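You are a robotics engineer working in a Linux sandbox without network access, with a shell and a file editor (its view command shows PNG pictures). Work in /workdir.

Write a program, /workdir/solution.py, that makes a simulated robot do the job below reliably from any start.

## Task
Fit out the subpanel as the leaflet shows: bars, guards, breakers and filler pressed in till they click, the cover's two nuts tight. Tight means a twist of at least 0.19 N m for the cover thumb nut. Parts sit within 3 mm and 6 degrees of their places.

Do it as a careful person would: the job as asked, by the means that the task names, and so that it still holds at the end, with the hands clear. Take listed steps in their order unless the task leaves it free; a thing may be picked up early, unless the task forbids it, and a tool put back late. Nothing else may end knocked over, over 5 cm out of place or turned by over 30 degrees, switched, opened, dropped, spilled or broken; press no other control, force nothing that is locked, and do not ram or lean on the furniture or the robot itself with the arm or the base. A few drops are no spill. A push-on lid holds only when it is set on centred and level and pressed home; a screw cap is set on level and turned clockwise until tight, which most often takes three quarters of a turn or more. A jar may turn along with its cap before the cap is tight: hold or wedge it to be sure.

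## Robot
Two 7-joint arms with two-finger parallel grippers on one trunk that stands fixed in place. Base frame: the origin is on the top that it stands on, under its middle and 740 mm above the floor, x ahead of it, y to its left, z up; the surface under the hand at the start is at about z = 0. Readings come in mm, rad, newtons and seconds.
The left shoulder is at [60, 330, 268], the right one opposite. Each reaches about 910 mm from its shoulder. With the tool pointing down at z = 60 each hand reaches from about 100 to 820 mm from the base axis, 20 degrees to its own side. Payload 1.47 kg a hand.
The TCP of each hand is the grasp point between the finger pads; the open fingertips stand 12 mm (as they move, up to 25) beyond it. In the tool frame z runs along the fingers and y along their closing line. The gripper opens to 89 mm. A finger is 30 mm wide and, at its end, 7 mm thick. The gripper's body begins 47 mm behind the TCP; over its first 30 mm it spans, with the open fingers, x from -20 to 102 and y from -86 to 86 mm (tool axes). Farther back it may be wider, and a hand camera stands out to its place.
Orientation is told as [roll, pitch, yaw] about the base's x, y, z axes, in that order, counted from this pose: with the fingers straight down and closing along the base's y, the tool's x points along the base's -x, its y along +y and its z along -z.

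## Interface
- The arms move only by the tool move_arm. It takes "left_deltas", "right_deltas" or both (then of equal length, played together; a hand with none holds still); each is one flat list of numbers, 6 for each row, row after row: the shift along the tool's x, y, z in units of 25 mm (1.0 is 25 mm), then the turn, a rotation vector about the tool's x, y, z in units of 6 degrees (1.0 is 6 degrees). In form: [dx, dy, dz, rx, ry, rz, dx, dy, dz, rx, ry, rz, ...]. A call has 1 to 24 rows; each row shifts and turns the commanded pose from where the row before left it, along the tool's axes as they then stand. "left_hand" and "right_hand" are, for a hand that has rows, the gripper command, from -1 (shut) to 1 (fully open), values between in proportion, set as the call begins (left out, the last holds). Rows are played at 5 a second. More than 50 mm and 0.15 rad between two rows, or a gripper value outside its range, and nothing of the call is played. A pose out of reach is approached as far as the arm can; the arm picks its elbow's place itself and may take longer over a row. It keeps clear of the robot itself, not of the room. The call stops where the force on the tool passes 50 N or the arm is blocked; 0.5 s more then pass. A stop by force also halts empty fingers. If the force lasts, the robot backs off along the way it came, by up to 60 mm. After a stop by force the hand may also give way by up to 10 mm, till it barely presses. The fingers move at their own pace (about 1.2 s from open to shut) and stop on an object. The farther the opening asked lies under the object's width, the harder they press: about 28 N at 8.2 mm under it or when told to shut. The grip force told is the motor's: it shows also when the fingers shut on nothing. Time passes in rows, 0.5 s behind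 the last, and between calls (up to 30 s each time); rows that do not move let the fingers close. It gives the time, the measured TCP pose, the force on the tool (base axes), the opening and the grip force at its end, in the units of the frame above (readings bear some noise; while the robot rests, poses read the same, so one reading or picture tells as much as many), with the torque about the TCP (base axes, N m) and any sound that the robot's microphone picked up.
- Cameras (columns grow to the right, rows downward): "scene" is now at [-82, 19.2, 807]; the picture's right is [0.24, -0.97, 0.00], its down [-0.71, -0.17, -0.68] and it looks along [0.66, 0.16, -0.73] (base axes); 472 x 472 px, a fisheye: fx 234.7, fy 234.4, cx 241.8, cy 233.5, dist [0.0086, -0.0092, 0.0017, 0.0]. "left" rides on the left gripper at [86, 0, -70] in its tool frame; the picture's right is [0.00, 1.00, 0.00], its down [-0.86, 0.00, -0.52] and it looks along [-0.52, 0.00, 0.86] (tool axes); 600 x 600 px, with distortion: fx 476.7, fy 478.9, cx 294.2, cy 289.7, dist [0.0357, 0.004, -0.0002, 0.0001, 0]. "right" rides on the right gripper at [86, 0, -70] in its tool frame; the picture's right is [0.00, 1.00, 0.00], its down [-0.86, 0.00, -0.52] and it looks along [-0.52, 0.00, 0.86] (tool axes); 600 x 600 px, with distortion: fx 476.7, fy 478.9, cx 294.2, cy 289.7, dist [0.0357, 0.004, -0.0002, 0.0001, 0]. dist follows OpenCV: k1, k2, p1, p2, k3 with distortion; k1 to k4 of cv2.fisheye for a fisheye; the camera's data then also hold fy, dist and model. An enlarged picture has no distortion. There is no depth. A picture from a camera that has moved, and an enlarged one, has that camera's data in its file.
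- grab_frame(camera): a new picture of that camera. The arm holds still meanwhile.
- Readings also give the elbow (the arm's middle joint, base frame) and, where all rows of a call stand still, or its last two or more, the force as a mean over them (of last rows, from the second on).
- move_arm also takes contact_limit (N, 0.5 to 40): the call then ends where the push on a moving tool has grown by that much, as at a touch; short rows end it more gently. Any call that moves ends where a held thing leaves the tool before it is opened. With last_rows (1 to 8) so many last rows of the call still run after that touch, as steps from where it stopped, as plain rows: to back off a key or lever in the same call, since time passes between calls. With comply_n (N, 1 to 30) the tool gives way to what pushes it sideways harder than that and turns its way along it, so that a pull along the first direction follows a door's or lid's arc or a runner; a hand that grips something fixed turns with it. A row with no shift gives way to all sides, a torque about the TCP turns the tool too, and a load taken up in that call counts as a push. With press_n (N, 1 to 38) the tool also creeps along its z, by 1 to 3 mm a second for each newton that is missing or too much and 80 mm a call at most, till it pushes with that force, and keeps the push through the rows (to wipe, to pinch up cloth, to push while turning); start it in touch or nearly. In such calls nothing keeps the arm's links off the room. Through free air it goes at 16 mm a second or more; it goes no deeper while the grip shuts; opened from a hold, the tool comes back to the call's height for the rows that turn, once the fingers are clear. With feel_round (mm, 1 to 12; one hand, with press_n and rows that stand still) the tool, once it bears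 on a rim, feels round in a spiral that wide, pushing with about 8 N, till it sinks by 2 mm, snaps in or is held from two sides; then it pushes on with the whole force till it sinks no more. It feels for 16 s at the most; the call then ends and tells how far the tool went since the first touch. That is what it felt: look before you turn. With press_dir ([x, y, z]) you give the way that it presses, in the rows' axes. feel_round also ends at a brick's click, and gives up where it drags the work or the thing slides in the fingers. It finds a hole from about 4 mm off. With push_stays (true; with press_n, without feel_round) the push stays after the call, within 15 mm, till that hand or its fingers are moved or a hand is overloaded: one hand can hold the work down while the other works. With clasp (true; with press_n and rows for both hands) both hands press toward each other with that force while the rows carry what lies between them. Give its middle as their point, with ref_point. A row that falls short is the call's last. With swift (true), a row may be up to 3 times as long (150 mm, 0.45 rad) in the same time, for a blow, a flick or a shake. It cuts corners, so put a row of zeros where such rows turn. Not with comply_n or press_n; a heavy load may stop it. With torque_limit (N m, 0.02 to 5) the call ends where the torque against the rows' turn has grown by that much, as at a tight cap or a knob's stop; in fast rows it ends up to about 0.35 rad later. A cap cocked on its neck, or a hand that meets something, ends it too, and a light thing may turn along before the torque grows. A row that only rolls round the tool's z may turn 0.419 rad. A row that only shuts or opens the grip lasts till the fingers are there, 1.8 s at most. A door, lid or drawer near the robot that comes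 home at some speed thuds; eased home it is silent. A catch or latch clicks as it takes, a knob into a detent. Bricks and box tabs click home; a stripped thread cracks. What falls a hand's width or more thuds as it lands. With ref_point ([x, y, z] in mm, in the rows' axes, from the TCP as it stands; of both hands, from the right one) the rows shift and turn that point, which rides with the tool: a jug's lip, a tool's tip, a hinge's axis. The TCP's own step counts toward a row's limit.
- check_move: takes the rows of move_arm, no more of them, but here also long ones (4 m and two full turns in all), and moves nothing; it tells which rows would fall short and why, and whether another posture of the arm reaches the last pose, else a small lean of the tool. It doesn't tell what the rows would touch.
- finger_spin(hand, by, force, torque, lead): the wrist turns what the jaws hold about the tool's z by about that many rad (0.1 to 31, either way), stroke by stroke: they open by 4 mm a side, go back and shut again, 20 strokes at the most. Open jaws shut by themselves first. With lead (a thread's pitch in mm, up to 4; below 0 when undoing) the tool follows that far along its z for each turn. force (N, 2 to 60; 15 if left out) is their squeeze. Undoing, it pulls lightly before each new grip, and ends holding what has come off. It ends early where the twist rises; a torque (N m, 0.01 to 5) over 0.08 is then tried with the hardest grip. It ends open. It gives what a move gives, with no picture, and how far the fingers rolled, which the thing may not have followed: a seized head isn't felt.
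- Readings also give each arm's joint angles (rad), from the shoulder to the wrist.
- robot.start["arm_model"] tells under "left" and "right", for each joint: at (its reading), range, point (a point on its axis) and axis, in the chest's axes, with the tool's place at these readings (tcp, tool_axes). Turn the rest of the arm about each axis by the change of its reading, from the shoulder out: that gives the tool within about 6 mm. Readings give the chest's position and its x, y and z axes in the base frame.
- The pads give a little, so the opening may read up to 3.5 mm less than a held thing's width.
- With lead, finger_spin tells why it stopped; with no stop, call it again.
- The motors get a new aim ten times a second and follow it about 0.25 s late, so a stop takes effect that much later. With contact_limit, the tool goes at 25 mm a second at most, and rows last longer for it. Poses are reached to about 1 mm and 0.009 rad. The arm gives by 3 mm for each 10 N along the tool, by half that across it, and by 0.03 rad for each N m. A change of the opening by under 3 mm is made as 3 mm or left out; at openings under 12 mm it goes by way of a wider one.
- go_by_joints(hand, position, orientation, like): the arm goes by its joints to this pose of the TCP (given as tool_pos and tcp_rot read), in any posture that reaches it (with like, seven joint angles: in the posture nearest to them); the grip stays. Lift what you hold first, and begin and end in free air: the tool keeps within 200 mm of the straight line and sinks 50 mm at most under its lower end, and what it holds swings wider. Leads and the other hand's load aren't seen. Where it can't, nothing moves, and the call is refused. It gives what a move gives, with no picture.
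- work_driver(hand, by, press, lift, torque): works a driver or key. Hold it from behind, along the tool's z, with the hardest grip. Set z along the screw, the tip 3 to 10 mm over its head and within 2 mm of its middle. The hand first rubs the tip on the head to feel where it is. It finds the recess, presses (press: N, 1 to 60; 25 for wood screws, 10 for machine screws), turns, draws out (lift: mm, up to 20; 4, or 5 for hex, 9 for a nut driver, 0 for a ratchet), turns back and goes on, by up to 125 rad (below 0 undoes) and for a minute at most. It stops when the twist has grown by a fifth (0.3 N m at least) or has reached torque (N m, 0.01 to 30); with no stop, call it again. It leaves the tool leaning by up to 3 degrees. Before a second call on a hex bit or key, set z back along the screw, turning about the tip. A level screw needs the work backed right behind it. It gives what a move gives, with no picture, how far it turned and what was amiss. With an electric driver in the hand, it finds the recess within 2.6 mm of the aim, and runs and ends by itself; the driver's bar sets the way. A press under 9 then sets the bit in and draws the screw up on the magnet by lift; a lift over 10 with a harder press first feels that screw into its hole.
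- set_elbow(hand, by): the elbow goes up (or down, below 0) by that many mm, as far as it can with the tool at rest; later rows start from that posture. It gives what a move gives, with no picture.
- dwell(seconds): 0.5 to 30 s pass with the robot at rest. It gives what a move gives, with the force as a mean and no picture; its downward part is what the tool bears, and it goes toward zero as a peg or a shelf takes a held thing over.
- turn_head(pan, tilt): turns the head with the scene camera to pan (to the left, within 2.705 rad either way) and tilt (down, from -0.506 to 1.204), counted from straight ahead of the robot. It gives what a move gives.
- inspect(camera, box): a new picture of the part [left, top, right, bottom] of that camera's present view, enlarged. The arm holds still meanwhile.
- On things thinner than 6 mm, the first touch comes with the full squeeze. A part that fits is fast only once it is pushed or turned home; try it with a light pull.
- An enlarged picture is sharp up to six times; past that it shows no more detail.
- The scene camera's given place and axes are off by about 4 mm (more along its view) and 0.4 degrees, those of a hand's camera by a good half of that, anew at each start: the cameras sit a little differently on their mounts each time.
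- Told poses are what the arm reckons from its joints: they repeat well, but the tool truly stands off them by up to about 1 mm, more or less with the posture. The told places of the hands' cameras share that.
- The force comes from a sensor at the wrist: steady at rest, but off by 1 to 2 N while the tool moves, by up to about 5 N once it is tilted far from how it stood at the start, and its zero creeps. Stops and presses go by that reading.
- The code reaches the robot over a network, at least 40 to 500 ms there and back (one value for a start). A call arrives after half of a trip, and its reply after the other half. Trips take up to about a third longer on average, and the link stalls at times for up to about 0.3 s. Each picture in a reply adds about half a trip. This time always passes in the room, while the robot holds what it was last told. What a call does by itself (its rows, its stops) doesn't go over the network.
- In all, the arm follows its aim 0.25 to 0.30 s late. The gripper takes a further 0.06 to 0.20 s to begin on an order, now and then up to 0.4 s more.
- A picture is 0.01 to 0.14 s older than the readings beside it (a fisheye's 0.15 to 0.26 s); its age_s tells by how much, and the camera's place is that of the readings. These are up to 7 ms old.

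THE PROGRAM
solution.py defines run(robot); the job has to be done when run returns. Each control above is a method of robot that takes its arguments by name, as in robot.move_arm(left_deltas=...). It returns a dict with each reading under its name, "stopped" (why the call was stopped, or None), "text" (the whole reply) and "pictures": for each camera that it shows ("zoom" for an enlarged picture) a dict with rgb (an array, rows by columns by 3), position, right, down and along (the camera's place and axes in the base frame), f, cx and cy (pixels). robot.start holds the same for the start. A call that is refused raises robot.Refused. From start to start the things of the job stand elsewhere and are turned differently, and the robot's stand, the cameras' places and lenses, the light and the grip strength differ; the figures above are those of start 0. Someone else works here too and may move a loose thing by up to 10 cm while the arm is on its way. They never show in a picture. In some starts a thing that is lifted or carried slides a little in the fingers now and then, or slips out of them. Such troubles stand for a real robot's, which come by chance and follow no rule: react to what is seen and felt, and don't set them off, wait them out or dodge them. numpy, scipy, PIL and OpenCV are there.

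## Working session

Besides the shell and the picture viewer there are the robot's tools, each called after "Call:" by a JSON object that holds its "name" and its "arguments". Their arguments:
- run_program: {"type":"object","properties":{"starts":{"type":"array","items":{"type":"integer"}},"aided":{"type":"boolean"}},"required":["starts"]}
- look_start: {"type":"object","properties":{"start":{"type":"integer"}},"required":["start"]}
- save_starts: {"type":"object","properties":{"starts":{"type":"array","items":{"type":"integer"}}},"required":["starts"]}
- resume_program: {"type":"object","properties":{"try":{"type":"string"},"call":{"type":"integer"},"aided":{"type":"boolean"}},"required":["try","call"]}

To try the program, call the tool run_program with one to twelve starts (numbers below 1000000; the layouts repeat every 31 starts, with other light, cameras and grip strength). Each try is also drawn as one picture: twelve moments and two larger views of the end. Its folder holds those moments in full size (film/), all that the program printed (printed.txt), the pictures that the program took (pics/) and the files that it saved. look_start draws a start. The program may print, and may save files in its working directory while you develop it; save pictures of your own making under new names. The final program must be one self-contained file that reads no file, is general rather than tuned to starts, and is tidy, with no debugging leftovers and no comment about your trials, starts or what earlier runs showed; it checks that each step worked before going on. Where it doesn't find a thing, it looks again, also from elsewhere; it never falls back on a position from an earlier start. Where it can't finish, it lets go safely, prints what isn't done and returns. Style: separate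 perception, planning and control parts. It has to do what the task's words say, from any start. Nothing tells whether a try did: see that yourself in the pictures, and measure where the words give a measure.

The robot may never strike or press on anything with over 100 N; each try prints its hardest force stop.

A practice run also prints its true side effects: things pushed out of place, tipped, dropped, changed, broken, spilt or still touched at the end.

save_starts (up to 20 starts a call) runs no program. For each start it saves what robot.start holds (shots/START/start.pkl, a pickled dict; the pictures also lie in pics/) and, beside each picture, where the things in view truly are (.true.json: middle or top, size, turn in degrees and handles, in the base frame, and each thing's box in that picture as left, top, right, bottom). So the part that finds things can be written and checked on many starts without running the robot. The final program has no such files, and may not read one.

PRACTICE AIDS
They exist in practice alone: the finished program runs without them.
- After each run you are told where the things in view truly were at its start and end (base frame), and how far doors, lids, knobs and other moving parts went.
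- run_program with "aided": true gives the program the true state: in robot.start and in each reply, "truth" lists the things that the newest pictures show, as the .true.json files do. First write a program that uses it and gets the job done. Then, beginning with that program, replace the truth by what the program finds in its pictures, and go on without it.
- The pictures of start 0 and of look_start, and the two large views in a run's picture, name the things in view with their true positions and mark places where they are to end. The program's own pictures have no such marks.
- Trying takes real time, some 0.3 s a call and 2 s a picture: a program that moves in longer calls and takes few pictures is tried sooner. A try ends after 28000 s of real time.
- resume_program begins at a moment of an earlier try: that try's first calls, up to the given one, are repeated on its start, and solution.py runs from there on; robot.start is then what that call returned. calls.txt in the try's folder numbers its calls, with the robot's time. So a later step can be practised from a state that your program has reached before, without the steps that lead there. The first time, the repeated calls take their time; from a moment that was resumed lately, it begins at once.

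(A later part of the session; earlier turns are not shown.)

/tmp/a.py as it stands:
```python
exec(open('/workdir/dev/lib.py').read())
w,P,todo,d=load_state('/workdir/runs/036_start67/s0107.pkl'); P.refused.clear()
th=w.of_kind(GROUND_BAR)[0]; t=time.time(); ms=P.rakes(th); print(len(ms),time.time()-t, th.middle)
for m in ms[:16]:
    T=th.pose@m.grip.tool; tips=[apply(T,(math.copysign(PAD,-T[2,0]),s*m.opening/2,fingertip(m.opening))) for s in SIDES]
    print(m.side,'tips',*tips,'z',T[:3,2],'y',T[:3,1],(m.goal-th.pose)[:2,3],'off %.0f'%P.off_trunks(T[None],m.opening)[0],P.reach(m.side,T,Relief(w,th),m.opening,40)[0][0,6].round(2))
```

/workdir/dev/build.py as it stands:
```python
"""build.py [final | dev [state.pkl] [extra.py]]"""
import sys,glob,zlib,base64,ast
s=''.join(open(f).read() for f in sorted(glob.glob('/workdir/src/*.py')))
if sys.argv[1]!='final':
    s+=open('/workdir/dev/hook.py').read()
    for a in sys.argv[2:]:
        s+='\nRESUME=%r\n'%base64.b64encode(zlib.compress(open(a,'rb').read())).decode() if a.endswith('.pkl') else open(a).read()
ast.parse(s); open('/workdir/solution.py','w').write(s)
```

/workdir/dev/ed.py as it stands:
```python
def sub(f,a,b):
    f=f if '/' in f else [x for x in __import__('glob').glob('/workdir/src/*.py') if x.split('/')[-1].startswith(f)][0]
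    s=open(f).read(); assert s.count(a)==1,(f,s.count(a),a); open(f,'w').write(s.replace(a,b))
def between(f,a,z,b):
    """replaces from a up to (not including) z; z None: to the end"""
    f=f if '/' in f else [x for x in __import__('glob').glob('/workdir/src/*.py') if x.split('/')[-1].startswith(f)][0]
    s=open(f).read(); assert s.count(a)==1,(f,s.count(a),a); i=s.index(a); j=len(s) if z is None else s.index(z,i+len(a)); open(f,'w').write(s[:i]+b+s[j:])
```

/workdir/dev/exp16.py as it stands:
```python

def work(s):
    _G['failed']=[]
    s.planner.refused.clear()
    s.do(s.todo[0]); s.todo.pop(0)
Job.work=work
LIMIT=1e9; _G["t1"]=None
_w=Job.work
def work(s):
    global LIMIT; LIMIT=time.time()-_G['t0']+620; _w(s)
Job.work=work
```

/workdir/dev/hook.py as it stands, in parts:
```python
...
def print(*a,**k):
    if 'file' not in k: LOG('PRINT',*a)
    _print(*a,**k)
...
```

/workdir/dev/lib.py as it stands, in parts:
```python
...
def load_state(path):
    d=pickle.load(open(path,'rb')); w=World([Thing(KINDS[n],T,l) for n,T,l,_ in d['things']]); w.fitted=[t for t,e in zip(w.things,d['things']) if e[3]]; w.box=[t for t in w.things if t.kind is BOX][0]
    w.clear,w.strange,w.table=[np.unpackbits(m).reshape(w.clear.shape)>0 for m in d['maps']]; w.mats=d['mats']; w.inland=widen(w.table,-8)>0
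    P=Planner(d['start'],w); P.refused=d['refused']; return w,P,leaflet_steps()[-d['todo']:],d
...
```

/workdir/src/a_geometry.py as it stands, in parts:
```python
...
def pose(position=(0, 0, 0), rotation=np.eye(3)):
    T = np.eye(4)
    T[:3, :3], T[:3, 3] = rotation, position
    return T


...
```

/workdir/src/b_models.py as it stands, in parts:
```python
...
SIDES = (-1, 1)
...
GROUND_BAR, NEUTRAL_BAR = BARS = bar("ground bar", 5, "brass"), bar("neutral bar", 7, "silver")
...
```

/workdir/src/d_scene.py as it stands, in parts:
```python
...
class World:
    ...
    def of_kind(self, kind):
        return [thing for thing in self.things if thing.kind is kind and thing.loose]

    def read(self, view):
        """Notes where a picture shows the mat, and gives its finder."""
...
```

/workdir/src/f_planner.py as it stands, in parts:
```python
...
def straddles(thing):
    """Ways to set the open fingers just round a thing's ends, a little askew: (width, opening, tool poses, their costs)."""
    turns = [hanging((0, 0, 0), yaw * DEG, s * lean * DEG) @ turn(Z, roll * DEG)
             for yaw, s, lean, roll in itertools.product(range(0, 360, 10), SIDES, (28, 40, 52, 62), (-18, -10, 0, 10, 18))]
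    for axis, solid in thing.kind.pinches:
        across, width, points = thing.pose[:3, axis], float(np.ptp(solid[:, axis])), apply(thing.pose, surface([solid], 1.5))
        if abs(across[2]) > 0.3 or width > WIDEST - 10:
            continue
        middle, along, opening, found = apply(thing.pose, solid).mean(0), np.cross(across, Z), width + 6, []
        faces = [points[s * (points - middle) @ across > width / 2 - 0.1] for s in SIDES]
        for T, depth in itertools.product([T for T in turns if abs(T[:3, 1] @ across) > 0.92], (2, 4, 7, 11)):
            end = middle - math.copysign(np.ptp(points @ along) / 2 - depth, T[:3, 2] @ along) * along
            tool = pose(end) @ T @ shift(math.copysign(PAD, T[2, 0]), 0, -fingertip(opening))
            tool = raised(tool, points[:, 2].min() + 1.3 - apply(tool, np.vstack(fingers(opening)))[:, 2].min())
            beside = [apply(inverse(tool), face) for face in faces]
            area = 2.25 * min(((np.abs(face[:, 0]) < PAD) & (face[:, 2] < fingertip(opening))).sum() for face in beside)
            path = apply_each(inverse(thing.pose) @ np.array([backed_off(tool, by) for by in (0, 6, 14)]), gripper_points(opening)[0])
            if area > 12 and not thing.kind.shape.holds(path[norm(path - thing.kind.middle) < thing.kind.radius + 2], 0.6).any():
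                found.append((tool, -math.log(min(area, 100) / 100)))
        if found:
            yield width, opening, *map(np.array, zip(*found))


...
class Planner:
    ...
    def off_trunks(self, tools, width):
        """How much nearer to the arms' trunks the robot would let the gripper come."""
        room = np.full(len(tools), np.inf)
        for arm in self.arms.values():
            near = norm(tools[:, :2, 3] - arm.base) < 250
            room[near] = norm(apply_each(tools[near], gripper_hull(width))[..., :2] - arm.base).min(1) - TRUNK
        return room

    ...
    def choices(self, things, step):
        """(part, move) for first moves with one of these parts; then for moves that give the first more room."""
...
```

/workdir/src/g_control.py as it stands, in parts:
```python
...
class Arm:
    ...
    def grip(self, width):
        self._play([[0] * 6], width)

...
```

```bash
cd /workdir; cat src/g_control.py; export OMP_NUM_THREADS=1 OPENBLAS_NUM_THREADS=1; python3 dev/build.py dev runs/036_start67/s0107.pkl dev/exp16.py; python3 /tmp/a.py
```

```text
# =============================================================================
# Control: the arms' moves, grips and pictures
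# =============================================================================


GIVE, SKEW = 0.55, 0.35  # how far the arm gives, in mm for each newton, and what share of that it goes astray


class Setback(Exception):
    """Something went otherwise than planned; where is the spot that needs a new look, if any."""

    def __init__(self, reason, where=None):
        super().__init__(reason)
        self.where = where


class Obstacle(Setback):
    """The arm or the tool met something on its way."""


class Arm:
    def __init__(self, robot, side):
        self.robot, self.side = robot, side
        self.mount, self.calibrated = np.eye(4), False
        self.base = np.array(robot.start["arm_model"][side]["point"][0][:2])
        self.clicked, self.tare = False, np.zeros(3)
        self._note(robot.start)
        self.aim = self.tool  # the commanded pose, from which the rows of a move count

    def _note(self, reply):
        def reading(name):
            return reply[f"{self.side}_{name}"]
        self.tool = tool_pose(reading("tool_pos"), reading("tcp_rot"))
        self.joints, self.width = np.array(reading("joint angles")), reading("width")
        self.force, self.torque = np.array(reading("ft_force")), np.array(reading("torque"))
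        self.stopped, self.text = reply["stopped"] or "", reply["text"]
        self.clicked |= "snap" in str(reply.get("heard"))

    def _call(self, control, **arguments):
        try:
            reply = getattr(self.robot, control)(**arguments)
        except self.robot.Refused as refusal:
            self.stopped = ""
            raise Setback(f"the robot refused a move: {refusal}") from None
        self._note(reply)
        return reply

    def _play(self, rows, width=None, **options):
        if width is not None:
            options[f"{self.side}_hand"] = float(np.clip(2 * width / WIDEST - 1, -1, 1))
        options = {name: value for name, value in options.items() if value is not None}
        self._call("move_arm", **{f"{self.side}_deltas": np.ravel(rows).tolist()}, **options)

    def _rows(self, goal, step, swing=0.1):
        """Rows that lead straight to a pose."""
        change = inverse(self.aim) @ goal
        twist = rotvec(change)
        count = max(1, math.ceil(max(norm(change[:3, 3]) / step, norm(twist) / swing)))
        return [[*Rotation.from_rotvec(-twist * k / count).apply(change[:3, 3] / count / 25), *(twist / count / (6 * DEG))]
                for k in range(count)]

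    def _check_arrival(self, goal, push=0.0):
        miss = norm(self.tool[:3, 3] - goal[:3, 3]) - GIVE * push
        self.aim = goal if miss < 3 and not self.stopped else self.tool
        if self.stopped:
            raise (Setback if "left the tool" in self.stopped else Obstacle)(self.stopped, self.tool[:3, 3])
        if miss > 8:
            raise Obstacle(f"a move fell short by {miss:.0f} mm")

    def _verdict(self, goal):
        try:
            return self.robot.check_move(**{f"{self.side}_deltas": np.ravel(self._rows(goal, 100, 0.5)).tolist()})["text"]
        except self.robot.Refused:
            return ""

    def can_reach(self, goal):
        """Whether the robot would go straight to this pose."""
        return "every row is in reach" in self._verdict(goal)

    def can_take(self, goal):
        """Whether the robot has any posture for this pose."""
        return "no clear posture" not in self._verdict(goal)

    def line(self, goal, step=25.0, touch=None):
        """Goes straight to a pose. With touch, it stops where it meets so many newtons, and tells whether it did."""
        rows, before = self._rows(goal, step), self.force
        for k in range(0, len(rows), 24):
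            self._play(rows[k:k + 24], contact_limit=touch)
            if self.stopped:
                break
        if touch and "as much as was asked" in self.stopped:
            way = unit(goal[:3, 3] - self.aim[:3, 3])
            self.aim = pose(self.aim[:3, 3] + way * (way @ (self.tool[:3, 3] - self.aim[:3, 3])), goal[:3, :3])
            return True
        self._check_arrival(goal, norm(self.force - before) if touch else 0)
        return False

    def rise(self, by, **options):
        return self.line(raised(self.aim, by), **options)

    def sink(self, goal):
        """Sinks through what should be free air."""
        start = self.aim
        if self.line(goal, 5, 8):
            self.line(pose(30 * unit(start[:3, 3] - goal[:3, 3])) @ self.aim)
            raise Obstacle("something is in the way", goal[:3, 3])

    def swing(self, goal, joints):
        """Goes by the joints to a pose, in the posture nearest to these angles."""
        self._call("go_by_joints", hand=self.side, position=goal[:3, 3].tolist(), orientation=tool_angles(goal), like=joints.tolist())
        self._check_arrival(goal)

    def grip(self, width):
        self._play([[0] * 6], width)

    def settle(self, goal):
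        """Goes to a pose, and makes up for what the readings show it to be off sideways."""
        self.line(goal)
        for _ in range(2):
            miss = (goal - self.tool)[:2, 3]
            if norm(miss) > 0.3:
                self.line(shift(*miss) @ self.aim)

    def press(self, forces):
        """Leans on what the tool touches with each of these forces in turn, straight down, till it clicks."""
        outward = np.append(unit(self.tool[:2, 3] - self.base), 0)
        give = GIVE * (np.eye(3) + SKEW * (np.outer(outward, Z) + np.outer(Z, outward)))
        for force in forces:
            if not self.clicked:
                goal = pose(-give @ (force * Z - self.force + self.tare)) @ self.aim
                self._play(self._rows(goal, 3))
                self.aim = self.tool if self.stopped else goal
        relaxed = pose(self.tool[:3, 3], self.aim[:3, :3])
        self._play(self._rows(relaxed, 10))
        self.aim = self.tool if self.stopped else relaxed

    def touch(self, goal, step, force):
        """Goes slowly toward a pose till it meets something; tells whether it did."""
        self.tare = self.force
        return self.line(goal, step, force)

    def spin(self, by, **options):
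        """Turns what is between the fingers; tells how far."""
        reply = self._call("finger_spin", hand=self.side, by=by, **options)
        self.aim = self.tool
        return reply["fingers rolled"]

    def picture(self, box=(5, 5, 595, 595)):
        reply = self.robot.inspect(camera=self.side, box=[int(value) for value in box])
        self.clicked |= "snap" in str(reply.get("heard"))
        return View(reply["pictures"]["zoom"], self.side, self.mount)


class Body:
    """Both arms, moved one at a time along planned routes."""

    def __init__(self, robot, planner):
        self.planner, self.arms = planner, {side: Arm(robot, side) for side in planner.arms}
        self.load = None  # a thing in the working hand, with its pose in the tool's frame

    def parking(self, side):
        base = self.planner.arms[side].base
        return hanging((base[0], base[1] + math.copysign(500, base[1]), 380), math.copysign(math.pi / 2, base[1]))

    def park(self, arm):
        if norm(arm.tool[:3, 3] - self.parking(arm.side)[:3, 3]) > 30:
            self.planner.refused[:] = [entry for entry in self.planner.refused if entry[1][2, 3] < 370]
            self.travel(arm, self.parking(arm.side))

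    def use(self, side):
        """This arm, with the other out of its way."""
        for arm in self.arms.values():
            if arm.side != side:
                self.park(arm)
        return self.arms[side]

    def beyond(self, arm, tools, opening):
        """Those of these poses that the robot has no posture for. It judges by the fingers as they stand, so these are set first."""
        tools = [tool for tool in tools if not arm.can_take(tool)]
        if tools and arm.width > opening + 4:
            points = apply(arm.aim, gripper_points(opening, round(arm.width))[0])
            with contextlib.suppress(Setback):
                arm.rise(max(0, 8 - Relief(self.planner.world).over(points, 14).min()))
                arm.grip(opening)
            tools = [tool for tool in tools if not arm.can_take(tool)]
        return tools

    def swing(self, arm, goal, joints, cuts=4):
        """Goes by the joints to a pose; where the robot finds no way there, in shorter stages."""
        try:
            arm.swing(goal, joints)
        except Setback as setback:
            if "no way" not in str(setback) or not cuts:
                raise
            via = halfway(arm.joints, joints)
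            self.swing(arm, self.planner.arms[arm.side].forward(via)[0][0], via, cuts - 1)
            self.swing(arm, goal, joints, cuts - 1)

    def travel(self, arm, goal, width=None, may_rise=True):
        """Brings the tool to a free place straight over a pose that it can reach from there, with the fingers at this opening."""
        width = arm.width if width is None else width
        route = self.planner.route(arm.side, arm.aim, arm.joints, goal, width, self.load, may_rise)
        if route and route.lift[2, 3] > arm.aim[2, 3] + 1:
            try:
                arm.line(route.lift)
            except Setback:
                if arm.stopped:
                    raise
                return self.travel(arm, goal, width, False)
        try:
            if route is None:
                raise Setback("there is no route")
            if abs(width - arm.width) > 3:
                arm.grip(width)
            for waypoint in route.waypoints:
                self.swing(arm, *waypoint)
            if arm.aim[2, 3] > goal[2, 3] + 1 and not arm.can_reach(goal):
                raise Setback("a pose is out of reach")
        except Setback as setback:
            if setback.where is None:
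                self.planner.refused.append((arm.side, goal))
            raise
16 1.607908010482788 [146.89 345.06   6.5 ]
left tips [156.94 376.05   2.37] [135.29 378.05   5.75] z [-0.15 -0.87 -0.47] y [-0.98  0.09  0.15] [23.9 -2.2] off 13 -2.91
left tips [157.05 373.05   2.37] [135.41 375.05   5.75] z [-0.15 -0.87 -0.47] y [-0.98  0.09  0.15] [23.9 -2.2] off 11 -2.91
left tips [156.95 377.95   2.37] [135.28 376.15   5.75] z [-0.   -0.88 -0.47] y [-0.98 -0.08  0.15] [23.92  1.98] off 11 -2.91
left tips [156.63 379.81   2.37] [135.6  374.28   5.75] z [ 0.15 -0.87 -0.47] y [-0.96 -0.25  0.15] [23.21  6.1 ] off 11 -2.91
left tips [156.55 381.81   2.37] [135.53 376.28   5.75] z [ 0.15 -0.87 -0.47] y [-0.96 -0.25  0.15] [23.21  6.1 ] off 11 -2.91
left tips [157.06 374.95   2.37] [135.4  373.15   5.75] z [-0.   -0.88 -0.47] y [-0.98 -0.08  0.15] [23.92  1.98] off 10 -2.91
left tips [156.74 376.82   2.37] [135.72 371.29   5.75] z [ 0.15 -0.87 -0.47] y [-0.96 -0.25  0.15] [23.21  6.1 ] off 9 -2.91
left tips [156.99 376.33   2.26] [135.24 377.77   5.27] z [-0.14 -0.78 -0.62] y [-0.99  0.07  0.14] [23.95 -1.59] off 9 -2.88
left tips [156.95 378.23   2.26] [135.28 375.87   5.27] z [-0.   -0.79 -0.62] y [-0.98 -0.11  0.14] [23.86  2.59] off 9 -2.87
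left tips [156.87 380.22   2.26] [135.21 377.87   5.27] z [-0.   -0.79 -0.62] y [-0.98 -0.11  0.14] [23.86  2.59] off 10 -2.87
left tips [157.22 370.95   2.37] [135.55 369.16   5.75] z [-0.   -0.88 -0.47] y [-0.98 -0.08  0.15] [23.92  1.98] off 8 -2.91
left tips [157.1  373.33   2.26] [135.36 374.77   5.27] z [-0.14 -0.78 -0.62] y [-0.99  0.07  0.14] [23.95 -1.59] off 8 -2.88
left tips [157.06 375.23   2.26] [135.4  372.88   5.27] z [-0.   -0.79 -0.62] y [-0.98 -0.11  0.14] [23.86  2.59] off 7 -2.87
left tips [156.9  372.82   2.37] [135.87 367.29   5.75] z [ 0.15 -0.87 -0.47] y [-0.96 -0.25  0.15] [23.21  6.1 ] off 6 -2.91
left tips [157.22 371.23   2.26] [135.55 368.88   5.27] z [-0.   -0.79 -0.62] y [-0.98 -0.11  0.14] [23.86  2.59] off 6 -2.87
left tips [156.58 375.45   9.21] [135.65 378.64   3.21] z [-0.   -0.88 -0.47] y [-0.95  0.15 -0.27] [23.73 -3.62] off 6 2.88
```

```bash
cd /workdir; export OMP_NUM_THREADS=1 OPENBLAS_NUM_THREADS=1; python3 - <<'E'
exec(open('dev/ed.py').read())
sub('f_pl','itertools.product(range(0, 360, 10), SIDES, (28, 40, 52, 62), (-18, -10, 0, 10, 18))','itertools.product(range(0, 360, 5), SIDES, (28, 40, 52, 62), (-14, -7, 0, 7, 14))')
E
python3 dev/build.py dev runs/036_start67/s0107.pkl dev/exp16.py; python3 /tmp/a.py
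```

```text
55 2.606476068496704 [146.89 345.06   6.5 ]
left tips [156.82 374.83   2.05] [135.41 379.27   4.42] z [-0.23 -0.85 -0.47] y [-0.97  0.2   0.11] [23.5  -4.87] off 13 -2.97
left tips [156.86 377.36   2.8 ] [135.37 376.73   7.49] z [-0.08 -0.88 -0.47] y [-0.98 -0.03  0.21] [23.99  0.7 ] off 13 -2.84
left tips [157.09 372.78   2.05] [135.37 375.33   4.42] z [-0.15 -0.87 -0.47] y [-0.99  0.12  0.11] [23.84 -2.8 ] off 11 -2.97
left tips [156.98 375.77   2.05] [135.25 378.33   4.42] z [-0.15 -0.87 -0.47] y [-0.99  0.12  0.11] [23.84 -2.8 ] off 12 -2.97
left tips [156.79 378.3    2.8 ] [135.44 375.8    7.49] z [-0.   -0.88 -0.47] y [-0.97 -0.11  0.21] [23.84  2.79] off 13 -2.84
left tips [156.33 382.13   2.8 ] [135.74 375.96   7.49] z [ 0.15 -0.87 -0.47] y [-0.94 -0.28  0.21] [22.99  6.89] off 12 -2.84
left tips [156.96 373.43   2.8 ] [135.5  374.67   7.49] z [-0.15 -0.87 -0.47] y [-0.98  0.06  0.21] [23.96 -1.39] off 12 -2.84
left tips [156.64 379.22   2.8 ] [135.59 374.87   7.49] z [ 0.08 -0.88 -0.47] y [-0.96 -0.2   0.21] [23.5   4.86] off 12 -2.84
left tips [157.05 376.72   2.05] [135.18 377.37   4.42] z [-0.08 -0.88 -0.47] y [-0.99  0.03  0.11] [23.99 -0.71] off 11 -2.97
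left tips [156.97 374.37   2.8 ] [135.49 373.74   7.49] z [-0.08 -0.88 -0.47] y [-0.98 -0.03  0.21] [23.99  0.7 ] off 12 -2.84
left tips [157.16 373.73   2.05] [135.3  374.38   4.42] z [-0.08 -0.88 -0.47] y [-0.99  0.03  0.11] [23.99 -0.71] off 10 -2.97
left tips [157.03 377.68   2.05] [135.2  376.42   4.42] z [-0.   -0.88 -0.47] y [-0.99 -0.06  0.11] [23.96  1.38] off 10 -2.96
left tips [156.41 380.13   2.8 ] [135.82 373.97   7.49] z [ 0.15 -0.87 -0.47] y [-0.94 -0.28  0.21] [22.99  6.89] off 11 -2.84
left tips [156.96 379.68   2.05] [135.12 378.42   4.42] z [-0.   -0.88 -0.47] y [-0.99 -0.06  0.11] [23.96  1.38] off 11 -2.96
left tips [156.9 375.3   2.8] [135.56 372.8    7.49] z [-0.   -0.88 -0.47] y [-0.97 -0.11  0.21] [23.84  2.79] off 11 -2.84
left tips [156.86 380.63   2.05] [135.22 377.47   4.42] z [ 0.08 -0.88 -0.47] y [-0.98 -0.14  0.11] [23.75  3.46] off 11 -2.96
```

Call:
{"name": "resume_program", "arguments": {"try": "036_start67", "call": 101, "aided": true}}

```text
start 67: the program ran to its end; ended at 408 s after 76 calls; force stops 0; side effects: none; picture: runs/041_start67/film.png
truly, at the start (base frame, mm): subpanel cover middle [303.0, -96.0, 11.0], turned -177.0 degrees; neutral bar middle [575.0, 579.0, 7.0], turned 170.0 degrees; ground bar middle [148.0, 345.0, 7.0], turned -88.0 degrees; lug guard middle [200.0, 350.0, 10.0], turned -152.0 degrees; lug guard middle [405.0, 627.0, 10.0], turned 125.0 degrees; main breaker middle [158.0, 658.0, 25.0], turned 59.0 degrees; blue-handled breaker middle [459.0, 340.0, 12.0], turned 153.0 degrees; red-handled breaker middle [97.0, 448.0, 12.0], turned -9.0 degrees; red-handled breaker middle [416.0, 488.0, 12.0], turned 15.0 degrees; blue-handled breaker middle [537.0, 689.0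, 12.0], turned -94.0 degrees; ground fault breaker middle [277.0, 480.0, 12.0], turned 13.0 degrees; filler plate middle [42.0, 664.0, 9.0], turned 158.0 degrees; cover thumb nut middle [501.0, 258.0, 7.0], turned -36.0 degrees; cover thumb nut middle [375.0, 723.0, 7.0], turned 118.0 degrees; blue pex pipe middle [380.0, -260.0, 53.0], turned -90.0 degrees; subpanel leaflet middle [634.0, 280.0, 133.0], turned -90.0 degrees
truly, at the end (base frame, mm): subpanel cover middle [303.0, -96.0, 11.0], turned -177.0 degrees; neutral bar middle [575.0, 579.0, 7.0], turned 170.0 degrees; ground bar middle [148.0, 345.0, 7.0], turned -88.0 degrees; lug guard middle [200.0, 350.0, 10.0], turned -152.0 degrees; main breaker middle [158.0, 658.0, 25.0], turned 59.0 degrees; blue-handled breaker middle [459.0, 340.0, 12.0], turned 153.0 degrees; red-handled breaker middle [416.0, 488.0, 12.0], turned 15.0 degrees; blue-handled breaker middle [537.0, 689.0, 12.0], turned -94.0 degrees; ground fault breaker middle [277.0, 480.0, 12.0], turned 13.0 degrees; filler plate middle [42.0, 664.0, 9.0], turned 158.0 degrees
ground bar: there is no way to take the part
ground bar: there is no way to take the part
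TIME UP
Not done: ground bar
Not done: neutral bar
Not done: left guard
Not done: right guard
Not done: main breaker in bay 1
Not done: blue breaker in bay 3
Not done: blue breaker in bay 6
Not done: red breaker in bay 4
Not done: red breaker in bay 5
Not done: ground fault breaker in bay 7
Not done: cover
Not done: far nut
Not done: near nut
Not done: filler
left 14 failed [] calls 184 clock 408.4 real 637
```

```bash
cd /workdir; cat runs/041_start67/log.txt | cut -c1-220 | tail -90
```

```text
[107 0s 7] STEP ground bar
[108 0s 24]   check left hand would fall short: row 3, 4, 5 (row 3: the arm would meet the robot's body; short by 19.0 mm and 0.192 rad; no clear posture reaches the last pose from here)
[111 232s 32]    move_arm l {'left_hand': -0.33} p [231.5 393.9 217.2] F [-0.5  0.7  0.7] M [-0.11 -0.08  0.01] w 29.7  
[112 232s 34]   check left hand would fall short: row 3, 4, 5 (row 3: the arm would meet the robot's body; short by 4.0 mm and 0.035 rad; no clear posture reaches the last pose from here)
[113 232s 67]   check left hand would fall short: row 3 (row 3: the arm would meet the robot's body; short by 37.0 mm and 0.227 rad; no clear posture reaches the last pose from here)
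[115 232s 77]   check left hand would fall short: row 3 (row 3: joint 2, 4 at its end (1 is at the shoulder); short by 62.0 mm and 0.035 rad; no clear posture reaches the last pose from here; it does with the tool turned
[117 232s 96]   check left hand would fall short: row 5 (row 5: the arm would meet the robot's body; short by 16.0 mm and 0.192 rad; no clear posture reaches the last pose from here; it does with the tool turned by [0.26
[120 252s 103]    move_arm l {'left_hand': -0.51} p [231.5 393.9 217.1] F [-0.5  0.7  0.7] M [-0.11 -0.07  0.01] w 21.4  
[121 252s 104]   check left hand would fall short: row 5 (row 5: the arm would meet the robot's body; short by 9.0 mm and 0.105 rad; no clear posture reaches the last pose from here; it does with the tool turned by [0.0,
[122 252s 122]   check left hand would fall short: row 5 (row 5: the arm would meet the robot's body; short by 3.0 mm and 0.035 rad; no clear posture reaches the last pose from here; it does with the tool turned by [0.05
[124 252s 140]   check left hand would fall short: row 4 (row 4: the arm would meet the robot's body; short by 6.0 mm and 0.052 rad; no clear posture reaches the last pose from here; it does with the tool turned by [-0.1
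[126 252s 159]   check left hand would fall short: row 5 (row 5: the arm would meet the robot's body; short by 11.0 mm and 0.122 rad; no clear posture reaches the last pose from here; it does with the tool turned by [0.0
[128 252s 177]   check left hand would fall short: row 3, 4 (row 3: the arm would meet the robot's body; short by 23.0 mm and 0.209 rad; no clear posture reaches the last pose from here)
[129 252s 184] PRINT ground bar: there is no way to take the part
[130 284s 209]    move_arm l {'left_hand': 1.0} p [231.4 393.9 217. ] F [-0.4  0.5  0.8] M [-0.08 -0.06  0.01] w 88.8  
[133 284s 219]  identify 0.83 ground bar rest 1 [148.97 346.33]
[134 284s 229]  identify 0.79 guard rest 0 [200.04 349.98]
[134 284s 229]  reviewed [146.89 345.06   6.5 ] [('ground fault breaker', 1, array([276.14, 479.3 ,  12.  ])), ('ground bar', 1, array([146.78, 344.87,   6.5 ])), ('guard', 0, array([199.69, 349.52,   9.5 ]))] [('ground 
[134 284s 229] STEP ground bar
[135 284s 250]   check left hand would fall short: row 3, 4, 5 (row 3: the arm would meet the robot's body; short by 19.0 mm and 0.192 rad; no clear posture reaches the last pose from here)
[138 298s 260]    move_arm l {'left_hand': -0.33} p [230.3 393.4 217. ] F [-0.1  0.6  0.8] M [-0.1  -0.02  0.01] w 30.0  
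[139 298s 261]   check left hand would fall short: row 3, 4, 5 (row 3: the arm would meet the robot's body; short by 5.0 mm and 0.052 rad; no clear posture reaches the last pose from here)
[140 298s 295]   check left hand would fall short: row 3 (row 3: the arm would meet the robot's body; short by 37.0 mm and 0.227 rad; no clear posture reaches the last pose from here)
[142 298s 304]   check left hand would fall short: row 2 (row 2: joint 2, 4 at its end (1 is at the shoulder); short by 62.0 mm and 0.017 rad; no clear posture reaches the last pose from here; it does with the tool turne
[144 298s 325]   check left hand would fall short: row 5 (row 5: the arm would meet the robot's body; short by 16.0 mm and 0.192 rad; no clear posture reaches the last pose from here; it does with the tool turned by [0.2
[147 319s 332]    move_arm l {'left_hand': -0.51} p [230.3 393.4 217. ] F [0.  0.8 0.8] M [-0.12 -0.01  0.01] w 22.1  
[148 319s 334]   check left hand would fall short: row 5 (row 5: the arm would meet the robot's body; short by 10.0 mm and 0.105 rad; no clear posture reaches the last pose from here; it does with the tool turned by [0.0
[149 319s 359]   check left hand would fall short: row 5 (row 5: the arm would meet the robot's body; short by 5.0 mm and 0.052 rad; no clear posture reaches the last pose from here; it does with the tool turned by [0.05
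[151 319s 385]   check left hand would fall short: row 4 (row 4: the arm would meet the robot's body; short by 8.0 mm and 0.07 rad; no clear posture reaches the last pose from here; it does with the tool turned by [-0.12
[153 319s 404]   check left hand would fall short: row 5 (row 5: the arm would meet the robot's body; short by 12.0 mm and 0.122 rad; no clear posture reaches the last pose from here; it does with the tool turned by [0.0
[155 319s 423]   check left hand would fall short: row 3, 4 (row 3: the arm would meet the robot's body; short by 24.0 mm and 0.227 rad; no clear posture reaches the last pose from here)
[156 319s 429] PRINT ground bar: there is no way to take the part
[157 354s 451]    move_arm l {'left_hand': 1.0} p [230.3 393.4 216.9] F [-0.1  0.9  0.8] M [-0.14 -0.01  0.01] w 88.8  
[160 354s 460]  identify 0.84 ground bar rest 1 [148.96 346.31]
[161 354s 469]  identify 0.79 guard rest 0 [200.   349.97]
[161 354s 469]  reviewed [146.78 344.87   6.5 ] [('ground fault breaker', 1, array([276.14, 479.3 ,  12.  ])), ('ground bar', 1, array([146.8 , 344.85,   6.5 ])), ('guard', 0, array([199.71, 349.49,   9.5 ]))] [('ground 
[161 354s 469] STEP ground bar
[162 354s 488]   check left hand would fall short: row 3, 4, 5 (row 3: the arm would meet the robot's body; short by 19.0 mm and 0.192 rad; no clear posture reaches the last pose from here)
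[165 367s 496]    move_arm l {'left_hand': -0.33} p [230.2 393.  217. ] F [-0.2  0.8  0.6] M [-0.14 -0.03  0.01] w 30.0  
[166 367s 498]   check left hand would fall short: row 3, 4, 5 (row 3: the arm would meet the robot's body; short by 5.0 mm and 0.052 rad; no clear posture reaches the last pose from here)
[167 367s 519]   check left hand would fall short: row 3 (row 3: the arm would meet the robot's body; short by 37.0 mm and 0.227 rad; no clear posture reaches the last pose from here)
[169 367s 529]   check left hand would fall short: row 2 (row 2: joint 2, 4 at its end (1 is at the shoulder); short by 62.0 mm and 0.017 rad; no clear posture reaches the last pose from here; it does with the tool turne
[171 367s 547]   check left hand would fall short: row 5 (row 5: the arm would meet the robot's body; short by 16.0 mm and 0.192 rad; no clear posture reaches the last pose from here; it does with the tool turned by [0.2
[174 384s 552]    move_arm l {'left_hand': -0.51} p [230.3 393.  217. ] F [-0.1  0.8  0.6] M [-0.13 -0.02  0.01] w 22.1  
[175 384s 553]   check left hand would fall short: row 5 (row 5: the arm would meet the robot's body; short by 10.0 mm and 0.105 rad; no clear posture reaches the last pose from here; it does with the tool turned by [0.0
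[176 384s 571]   check left hand would fall short: row 5 (row 5: the arm would meet the robot's body; short by 5.0 mm and 0.052 rad; no clear posture reaches the last pose from here; it does with the tool turned by [0.05
[178 384s 589]   check left hand would fall short: row 4 (row 4: the arm would meet the robot's body; short by 8.0 mm and 0.07 rad; no clear posture reaches the last pose from here; it does with the tool turned by [-0.12
[180 384s 608]   check left hand would fall short: row 5 (row 5: the arm would meet the robot's body; short by 12.0 mm and 0.122 rad; no clear posture reaches the last pose from here; it does with the tool turned by [0.0
[182 384s 628]   check left hand would fall short: row 3, 4 (row 3: the arm would meet the robot's body; short by 25.0 mm and 0.244 rad; no clear posture reaches the last pose from here)
[183 384s 628] PRINT TIME UP
[184 408s 637] PRINT Not done: ground bar
[184 408s 637] PRINT Not done: neutral bar
[184 408s 637] PRINT Not done: left guard
[184 408s 637] PRINT Not done: right guard
[184 408s 637] PRINT Not done: main breaker in bay 1
[184 408s 637] PRINT Not done: blue breaker in bay 3
[184 408s 637] PRINT Not done: blue breaker in bay 6
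[184 408s 637] PRINT Not done: red breaker in bay 4
[184 408s 637] PRINT Not done: red breaker in bay 5
[184 408s 637] PRINT Not done: ground fault breaker in bay 7
[184 408s 637] PRINT Not done: cover
[184 408s 637] PRINT Not done: far nut
[184 408s 637] PRINT Not done: near nut
[184 408s 637] PRINT Not done: filler
[184 408s 637] END {'check_move': (53, 6.7), 'move_arm': (14, 5.8), 'go_by_joints': (3, 4.6), 'inspect': (6, 3.5)} cpu 161 rss 208
```

```bash
cd /workdir; export OMP_NUM_THREADS=1 OPENBLAS_NUM_THREADS=1; grep -E "^\[(112|122|139|149) " runs/041_start67/log.txt | cut -c1-400; cat > /tmp/b.py <<'E'
exec(open('/workdir/dev/lib.py').read())
w,P,todo,d=load_state('/workdir/runs/036_start67/s0107.pkl'); P.refused.clear()
th=w.of_kind(GROUND_BAR)[0]
for k in range(6):
    t,m=next(P.choices([th],todo[0]),(None,None))
    if not m: break
    T=t.pose@m.grip.tool
    print(t.kind.name,m.side,m.rakes,'w',m.grip.width,m.opening,'tcp',T[:3,3],'x',T[:3,0],'y',T[:3,1],'z',T[:3,2],'off %.0f'%P.off_trunks(T[None],m.opening)[0], 'goal',m.goal[:3,3])
    P.refused.append((m.side,T))
E
python3 /tmp/b.py; sed -n 255,275p src/f_planner.py
```

```text
[112 232s 34]   check left hand would fall short: row 3, 4, 5 (row 3: the arm would meet the robot's body; short by 4.0 mm and 0.035 rad; no clear posture reaches the last pose from here)
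[122 252s 122]   check left hand would fall short: row 5 (row 5: the arm would meet the robot's body; short by 3.0 mm and 0.035 rad; no clear posture reaches the last pose from here; it does with the tool turned by [0.052, 
[139 298s 261]   check left hand would fall short: row 3, 4, 5 (row 3: the arm would meet the robot's body; short by 5.0 mm and 0.052 rad; no clear posture reaches the last pose from here)
[149 319s 359]   check left hand would fall short: row 5 (row 5: the arm would meet the robot's body; short by 5.0 mm and 0.052 rad; no clear posture reaches the last pose from here; it does with the tool turned by [0.052, 
ground bar left False w 16.0 30.0 tcp [145.95 381.26  32.11] x [ 0.03 -0.71  0.71] y [-1.   -0.04  0.  ] z [ 0.03 -0.71 -0.71] off 1 goal [490.19  19.84  36.  ]
ground bar left False w 16.0 30.0 tcp [145.87 383.53  32.01] x [-0.03  0.79 -0.61] y [ 1.    0.04 -0.  ] z [ 0.02 -0.61 -0.79] off 1 goal [490.19  19.84  36.  ]
guard left False w 22.0 36.0 tcp [188.67 343.74  28.46] x [0.88 0.47 0.  ] y [ 0.47 -0.88  0.  ] z [ 0.  0. -1.] off 2 goal [280.  60.   0.]
ground bar left True w 16.0 22.0 tcp [151.89 391.3   28.77] x [-0.   -0.48  0.88] y [-0.97  0.2   0.11] z [-0.23 -0.85 -0.47] off 13 goal [178.84 340.51   6.5 ]
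ground bar left True w 16.0 22.0 tcp [151.2  392.08  30.38] x [ 0.2  -0.47  0.86] y [-0.98 -0.03  0.21] z [-0.08 -0.88 -0.47] off 13 goal [179.33 346.08   6.5 ]
ground bar left True w 16.0 22.0 tcp [147.05 394.88  30.38] x [ 0.32 -0.41  0.86] y [-0.94 -0.28  0.21] z [ 0.15 -0.87 -0.47] off 12 goal [178.33 352.27   6.5 ]
            bent = np.minimum(np.abs(joints[:, 5]), np.abs(above[:, 5]))
            room = np.minimum(self.self_room(side, joints, width), self.self_room(side, above, width))
            good = low_ok & high_ok & (np.abs(above - joints).max(1) < 0.8) & (spare > 0.005)
            good &= (room > 0) & (self.link_room(side, joints, relief) > 0) & (np.abs(joints[:, 2]) < 1.4) & (joints[:, 1] > -1.15)
            cost = 3 * np.maximum(0, [0.4 - bent, 0.3 - spare, 0.9 - joints[:, 3], 0.5 - room / 60]).sum(0) + 0.4 * flipped
            better = good & (cost < least[todo])
            best[todo[better]], least[todo[better]] = joints[better], cost[better]
        strikes = np.zeros(len(tools))
        for T in [T for other, T in self.refused if other == side]:
            apart, turned = norm(tools[:, :3, 3] - T[:3, 3]), np.abs(tools[:, :3, :3] - T[:3, :3]).max(1)
            least[(apart < (40 if norm(T[:2, 3] - arm.base) > 200 else 4)) & (turned.max(1) < 0.1)] = np.inf
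            strikes += (apart < 40) * np.maximum(0, 1 - turned[:, 2] / 0.4)  # the same posture but for the hand's roll
        return best, np.where(strikes < 2.5, least + strikes, np.inf)

    def viewpoints(self, side, point, distance, joints, tilts=(0.0, 0.35, 0.6)):
        """Tool poses from which the hand's camera looks at a point, the handiest first."""
        relief, tools, costs = Relief(self.world), [], []
        for tilt, yaw in itertools.product(tilts, np.arange(12) * 30 * DEG):
            tool = hanging((0, 0, 0), yaw, 0.5434 - tilt)
            camera = tool @ CAMERA
            tools.append(pose(point - distance * camera[:3, 2] - camera[:3, 3]) @ tool)
```

```bash
cd /workdir; grep -E "^\[(117|121|122|124|126|149|151) " runs/041_start67/log.txt | cut -c60-600; ls runs/041_start67; grep -n "turned by" runs/041_start67/calls.txt | head -5 | cut -c1-600; sed -n 1,80p dev/hook.py | cut -c1-200
```

```text
w 5: the arm would meet the robot's body; short by 16.0 mm and 0.192 rad; no clear posture reaches the last pose from here; it does with the tool turned by [0.262,
ow 5: the arm would meet the robot's body; short by 9.0 mm and 0.105 rad; no clear posture reaches the last pose from here; it does with the tool turned by [0.0, -0
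ow 5: the arm would meet the robot's body; short by 3.0 mm and 0.035 rad; no clear posture reaches the last pose from here; it does with the tool turned by [0.052, 
ow 4: the arm would meet the robot's body; short by 6.0 mm and 0.052 rad; no clear posture reaches the last pose from here; it does with the tool turned by [-0.122,
ow 5: the arm would meet the robot's body; short by 11.0 mm and 0.122 rad; no clear posture reaches the last pose from here; it does with the tool turned by [0.035,
ow 5: the arm would meet the robot's body; short by 5.0 mm and 0.052 rad; no clear posture reaches the last pose from here; it does with the tool turned by [0.052, 
ow 4: the arm would meet the robot's body; short by 8.0 mm and 0.07 rad; no clear posture reaches the last pose from here; it does with the tool turned by [-0.122, 
E.npy
calls.txt
end.pkl
film
film.png
k0133_id.pkl
k0134_id.pkl
k0160_id.pkl
k0161_id.pkl
log.txt
pics
printed.txt
s0107.pkl
s0134.pkl
s0161.pkl
solution.py

# ---------------- development hooks (never in the final file)
import pickle,time,base64,zlib,os
np.set_printoptions(precision=2,suppress=True,linewidth=200)
_log=open('log.txt','w'); _G=dict(n=0,clock=0,truth={},t0=time.time(),job=None)
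def LOG(*a): print(f"[{_G['n']} {_G['clock']:.0f}s {time.time()-_G['t0']:.0f}]",*a,file=_log,flush=True)
def SAY(*a): LOG(*a); _print(*a)
_print=print
def print(*a,**k):
    if 'file' not in k: LOG('PRINT',*a)
    _print(*a,**k)
def six(T): return np.append(T[:3,3],rotvec(T)/DEG)
class Spy:
    def __init__(s,r): s._r=r; s.start=r.start; s.Refused=r.Refused
    def __getattr__(s,name):
        f=getattr(s._r,name)
        def g(**k):
            _G['n']+=1
            if time.time()-_G['t0']>LIMIT: raise TimeUp()
            t0=time.time()
            try: rep=f(**k)
            except s._r.Refused as e: LOG('  REFUSED',name,str(e)[:150],{a:np.array(v) for a,v in k.items() if a in('position','like')},[a.joints for a in _G['job'].body.arms.values() if a.side==k.get
            e=_G.setdefault('T',{}).setdefault(name,[0,0]); e[0]+=1; e[1]+=time.time()-t0
            _G['clock']=rep.get('clock',_G['clock'])
            t=rep.get('truth')
            if t:
                _G['truth']=t['things'] if isinstance(t,dict) else t
                _G.setdefault('all',{}).update({(o['name'],tuple(o['centre'])):o for o in _G['truth']})
            side=k.get('hand') or ('left' if 'left_deltas' in k else 'right')
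            if name=='check_move':
                if 'every row' not in rep['text'] and 'another posture' not in rep['text']: LOG('  check',rep['text'][:200].replace('\n',' '))
            elif name!='inspect':
                extra={a:v for a,v in rep.items() if not a.startswith(('left_','right_','chest','head','stop')) and 'joints allow' not in a and a not in('text','pictures','truth','clock','arm_model') 
                opts={a:v for a,v in k.items() if not a.endswith('deltas') and a not in('hand','position','orientation','like','press_dir')}
                if opts or extra or rep['stopped'] or norm(np.array(rep[side+'_ft_force']))>6:
                    LOG('  ',name,side[0],{a:round(v,2) if isinstance(v,float) else v for a,v in opts.items()},'p',np.array(rep[side+'_tool_pos']),'F',np.array(rep[side+'_ft_force']),'M',np.array(rep[
            return rep
        return g
def draw_match(tag,match):
    views=list({id(t[0]):t[0] for t in match.terms}.values())
    for j,v in enumerate(views):
        im=cv2.resize((255*(v.rgb/255.)**0.65).astype('uint8'),None,fx=1.5,fy=1.5,interpolation=cv2.INTER_CUBIC)
        for (view,sh,place),e,fit in zip(match.terms,match.edges,getattr(match,'fits',[])):
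            if view is not v: continue
            T=place(match.x); i=e.index
            a=(v.pixels(apply(T,sh.middle[i]-0.4*sh.half[i]))+.5)*1.5-.5; b=(v.pixels(apply(T,sh.middle[i]+0.4*sh.half[i]))+.5)*1.5-.5
            for p,q,f in zip(a,b,fit): cv2.line(im,tuple((p*16).astype(int)),tuple((q*16).astype(int)),(0,255,255) if f>0.4 else (255,60,200),1,cv2.LINE_AA,4)
        cv2.imwrite(f"o{_G['n']:04d}_{tag}{j or ''}.jpg",im[...,::-1],[1,80])
def keep(tag,view,**k):
    pickle.dump(dict(png=cv2.imencode('.png',view.rgb)[1],f=view.f,centre=view.centre,told=view.told,pose=view.pose,camera=view.camera,
        things=[(t.kind.name,t.pose,t.loose) for t in _G['job'].world.things],width=_G['job'].body.arms[view.camera].width,truth=_G['truth'],**k),open(f"k{_G['n']:04d}_{tag}.pkl",'wb'))
def wrapf(name,after,owner=None):
    f=getattr(owner,name) if owner else globals()[name]
    def g(*a,**k):
        r=f(*a,**k); after(r,*a,**k); return r
    if owner: setattr(owner,name,g)
    else: globals()[name]=g
def _hand(r,view,kind,held,reach):
    LOG(' in hand',kind.name,six(shift(z=-15)@r[0]@inverse(held)@shift(z=15)),'sup %.2f seen %.0f'%(r[1].support,r[1].seen),r[1].doubt[:3]); draw_match('hand',r[1]); keep('hand',view,kind=kind.name,he
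wrapf('fit_in_hand',_hand)
def _box(r,view,things,about): LOG(' box fit',r[1].x*[1,1,1,1e3,1e3,1e3],'sup %.2f seen %.0f'%(r[1].support,r[1].seen)); draw_match('box',r[1])
wrapf('fit_box',_box)
def _cal(r,views,things): LOG(' calib',r[2].x*[1,1,1e3,1,1,1,1e3,1e3,1e3],'sup %.2f'%r[2].support,len(views),r[2].doubt[:6]); draw_match('cal',r[2])
wrapf('calibrate',_cal)
def _lying(r,view,kind,T,reach):
    LOG(' pregrasp',kind.name,reach,'merit %.2f'%r[0],'moved',(r[1]-T)[:3,3],'%.1f'%kind.gap(r[1],T))
    if _G.get('pre')!=_G['n']: _G['pre']=_G['n']; draw_match('pre',_G['near']); keep('pre',view,kind=kind.name,T=T)
wrapf('fit_near',lambda r,*a:_G.update(near=r[1]))
wrapf('fit_lying',_lying)
def _rum(r,s,sup=()):
    for T in sup: LOG(' VET moved %.1f'%s.kind.gap(T,r[1]),'rest',s.kind.rest_of(T),'>',s.kind.rest_of(r[1]))
    LOG(' RUMMAGE',s.kind.name,'merit %.2f'%r[0],apply(r[1],s.kind.middle),'up',r[1][2,:3],[(o['name'],o['centre'],o['tilt']) for o in _G['truth'] if norm(np.array(o['centre'])-apply(r[1],s.kind.middl
    s.rate(r[1],1); draw_match('rum',_G['near'])
    for k,v in enumerate(s.views): keep(f'rum{k}',v,kind=s.kind.name,T=r[1])
wrapf('best',_rum,Rummage)
wrapf('search',lambda r,s,kind,count=1,spot=None:spot is None or LOG(' searched',kind.name,count,spot),Scout)
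def _id(r,finder,at,kinds,*a,**k):
    LOG(' identify',r and '%.2f %s rest %d'%(r[0],r[1].kind.name,r[1].kind.rest_of(r[1].pose)),finder.view.ground(at,10)[:2]); keep('id',finder.view,at=at,mat=finder.mat,found=r and (r[0],r[1].kind.na
wrapf('identify',_id,Finder)
def _rv(r,s,point): LOG(' reviewed',point,[(t.kind.name,t.kind.rest_of(t.pose),t.middle) for t in s.world.things if t.loose and norm(t.middle-point)<200],[(o['name'],o['centre'],o['tilt']) for o in _G
```

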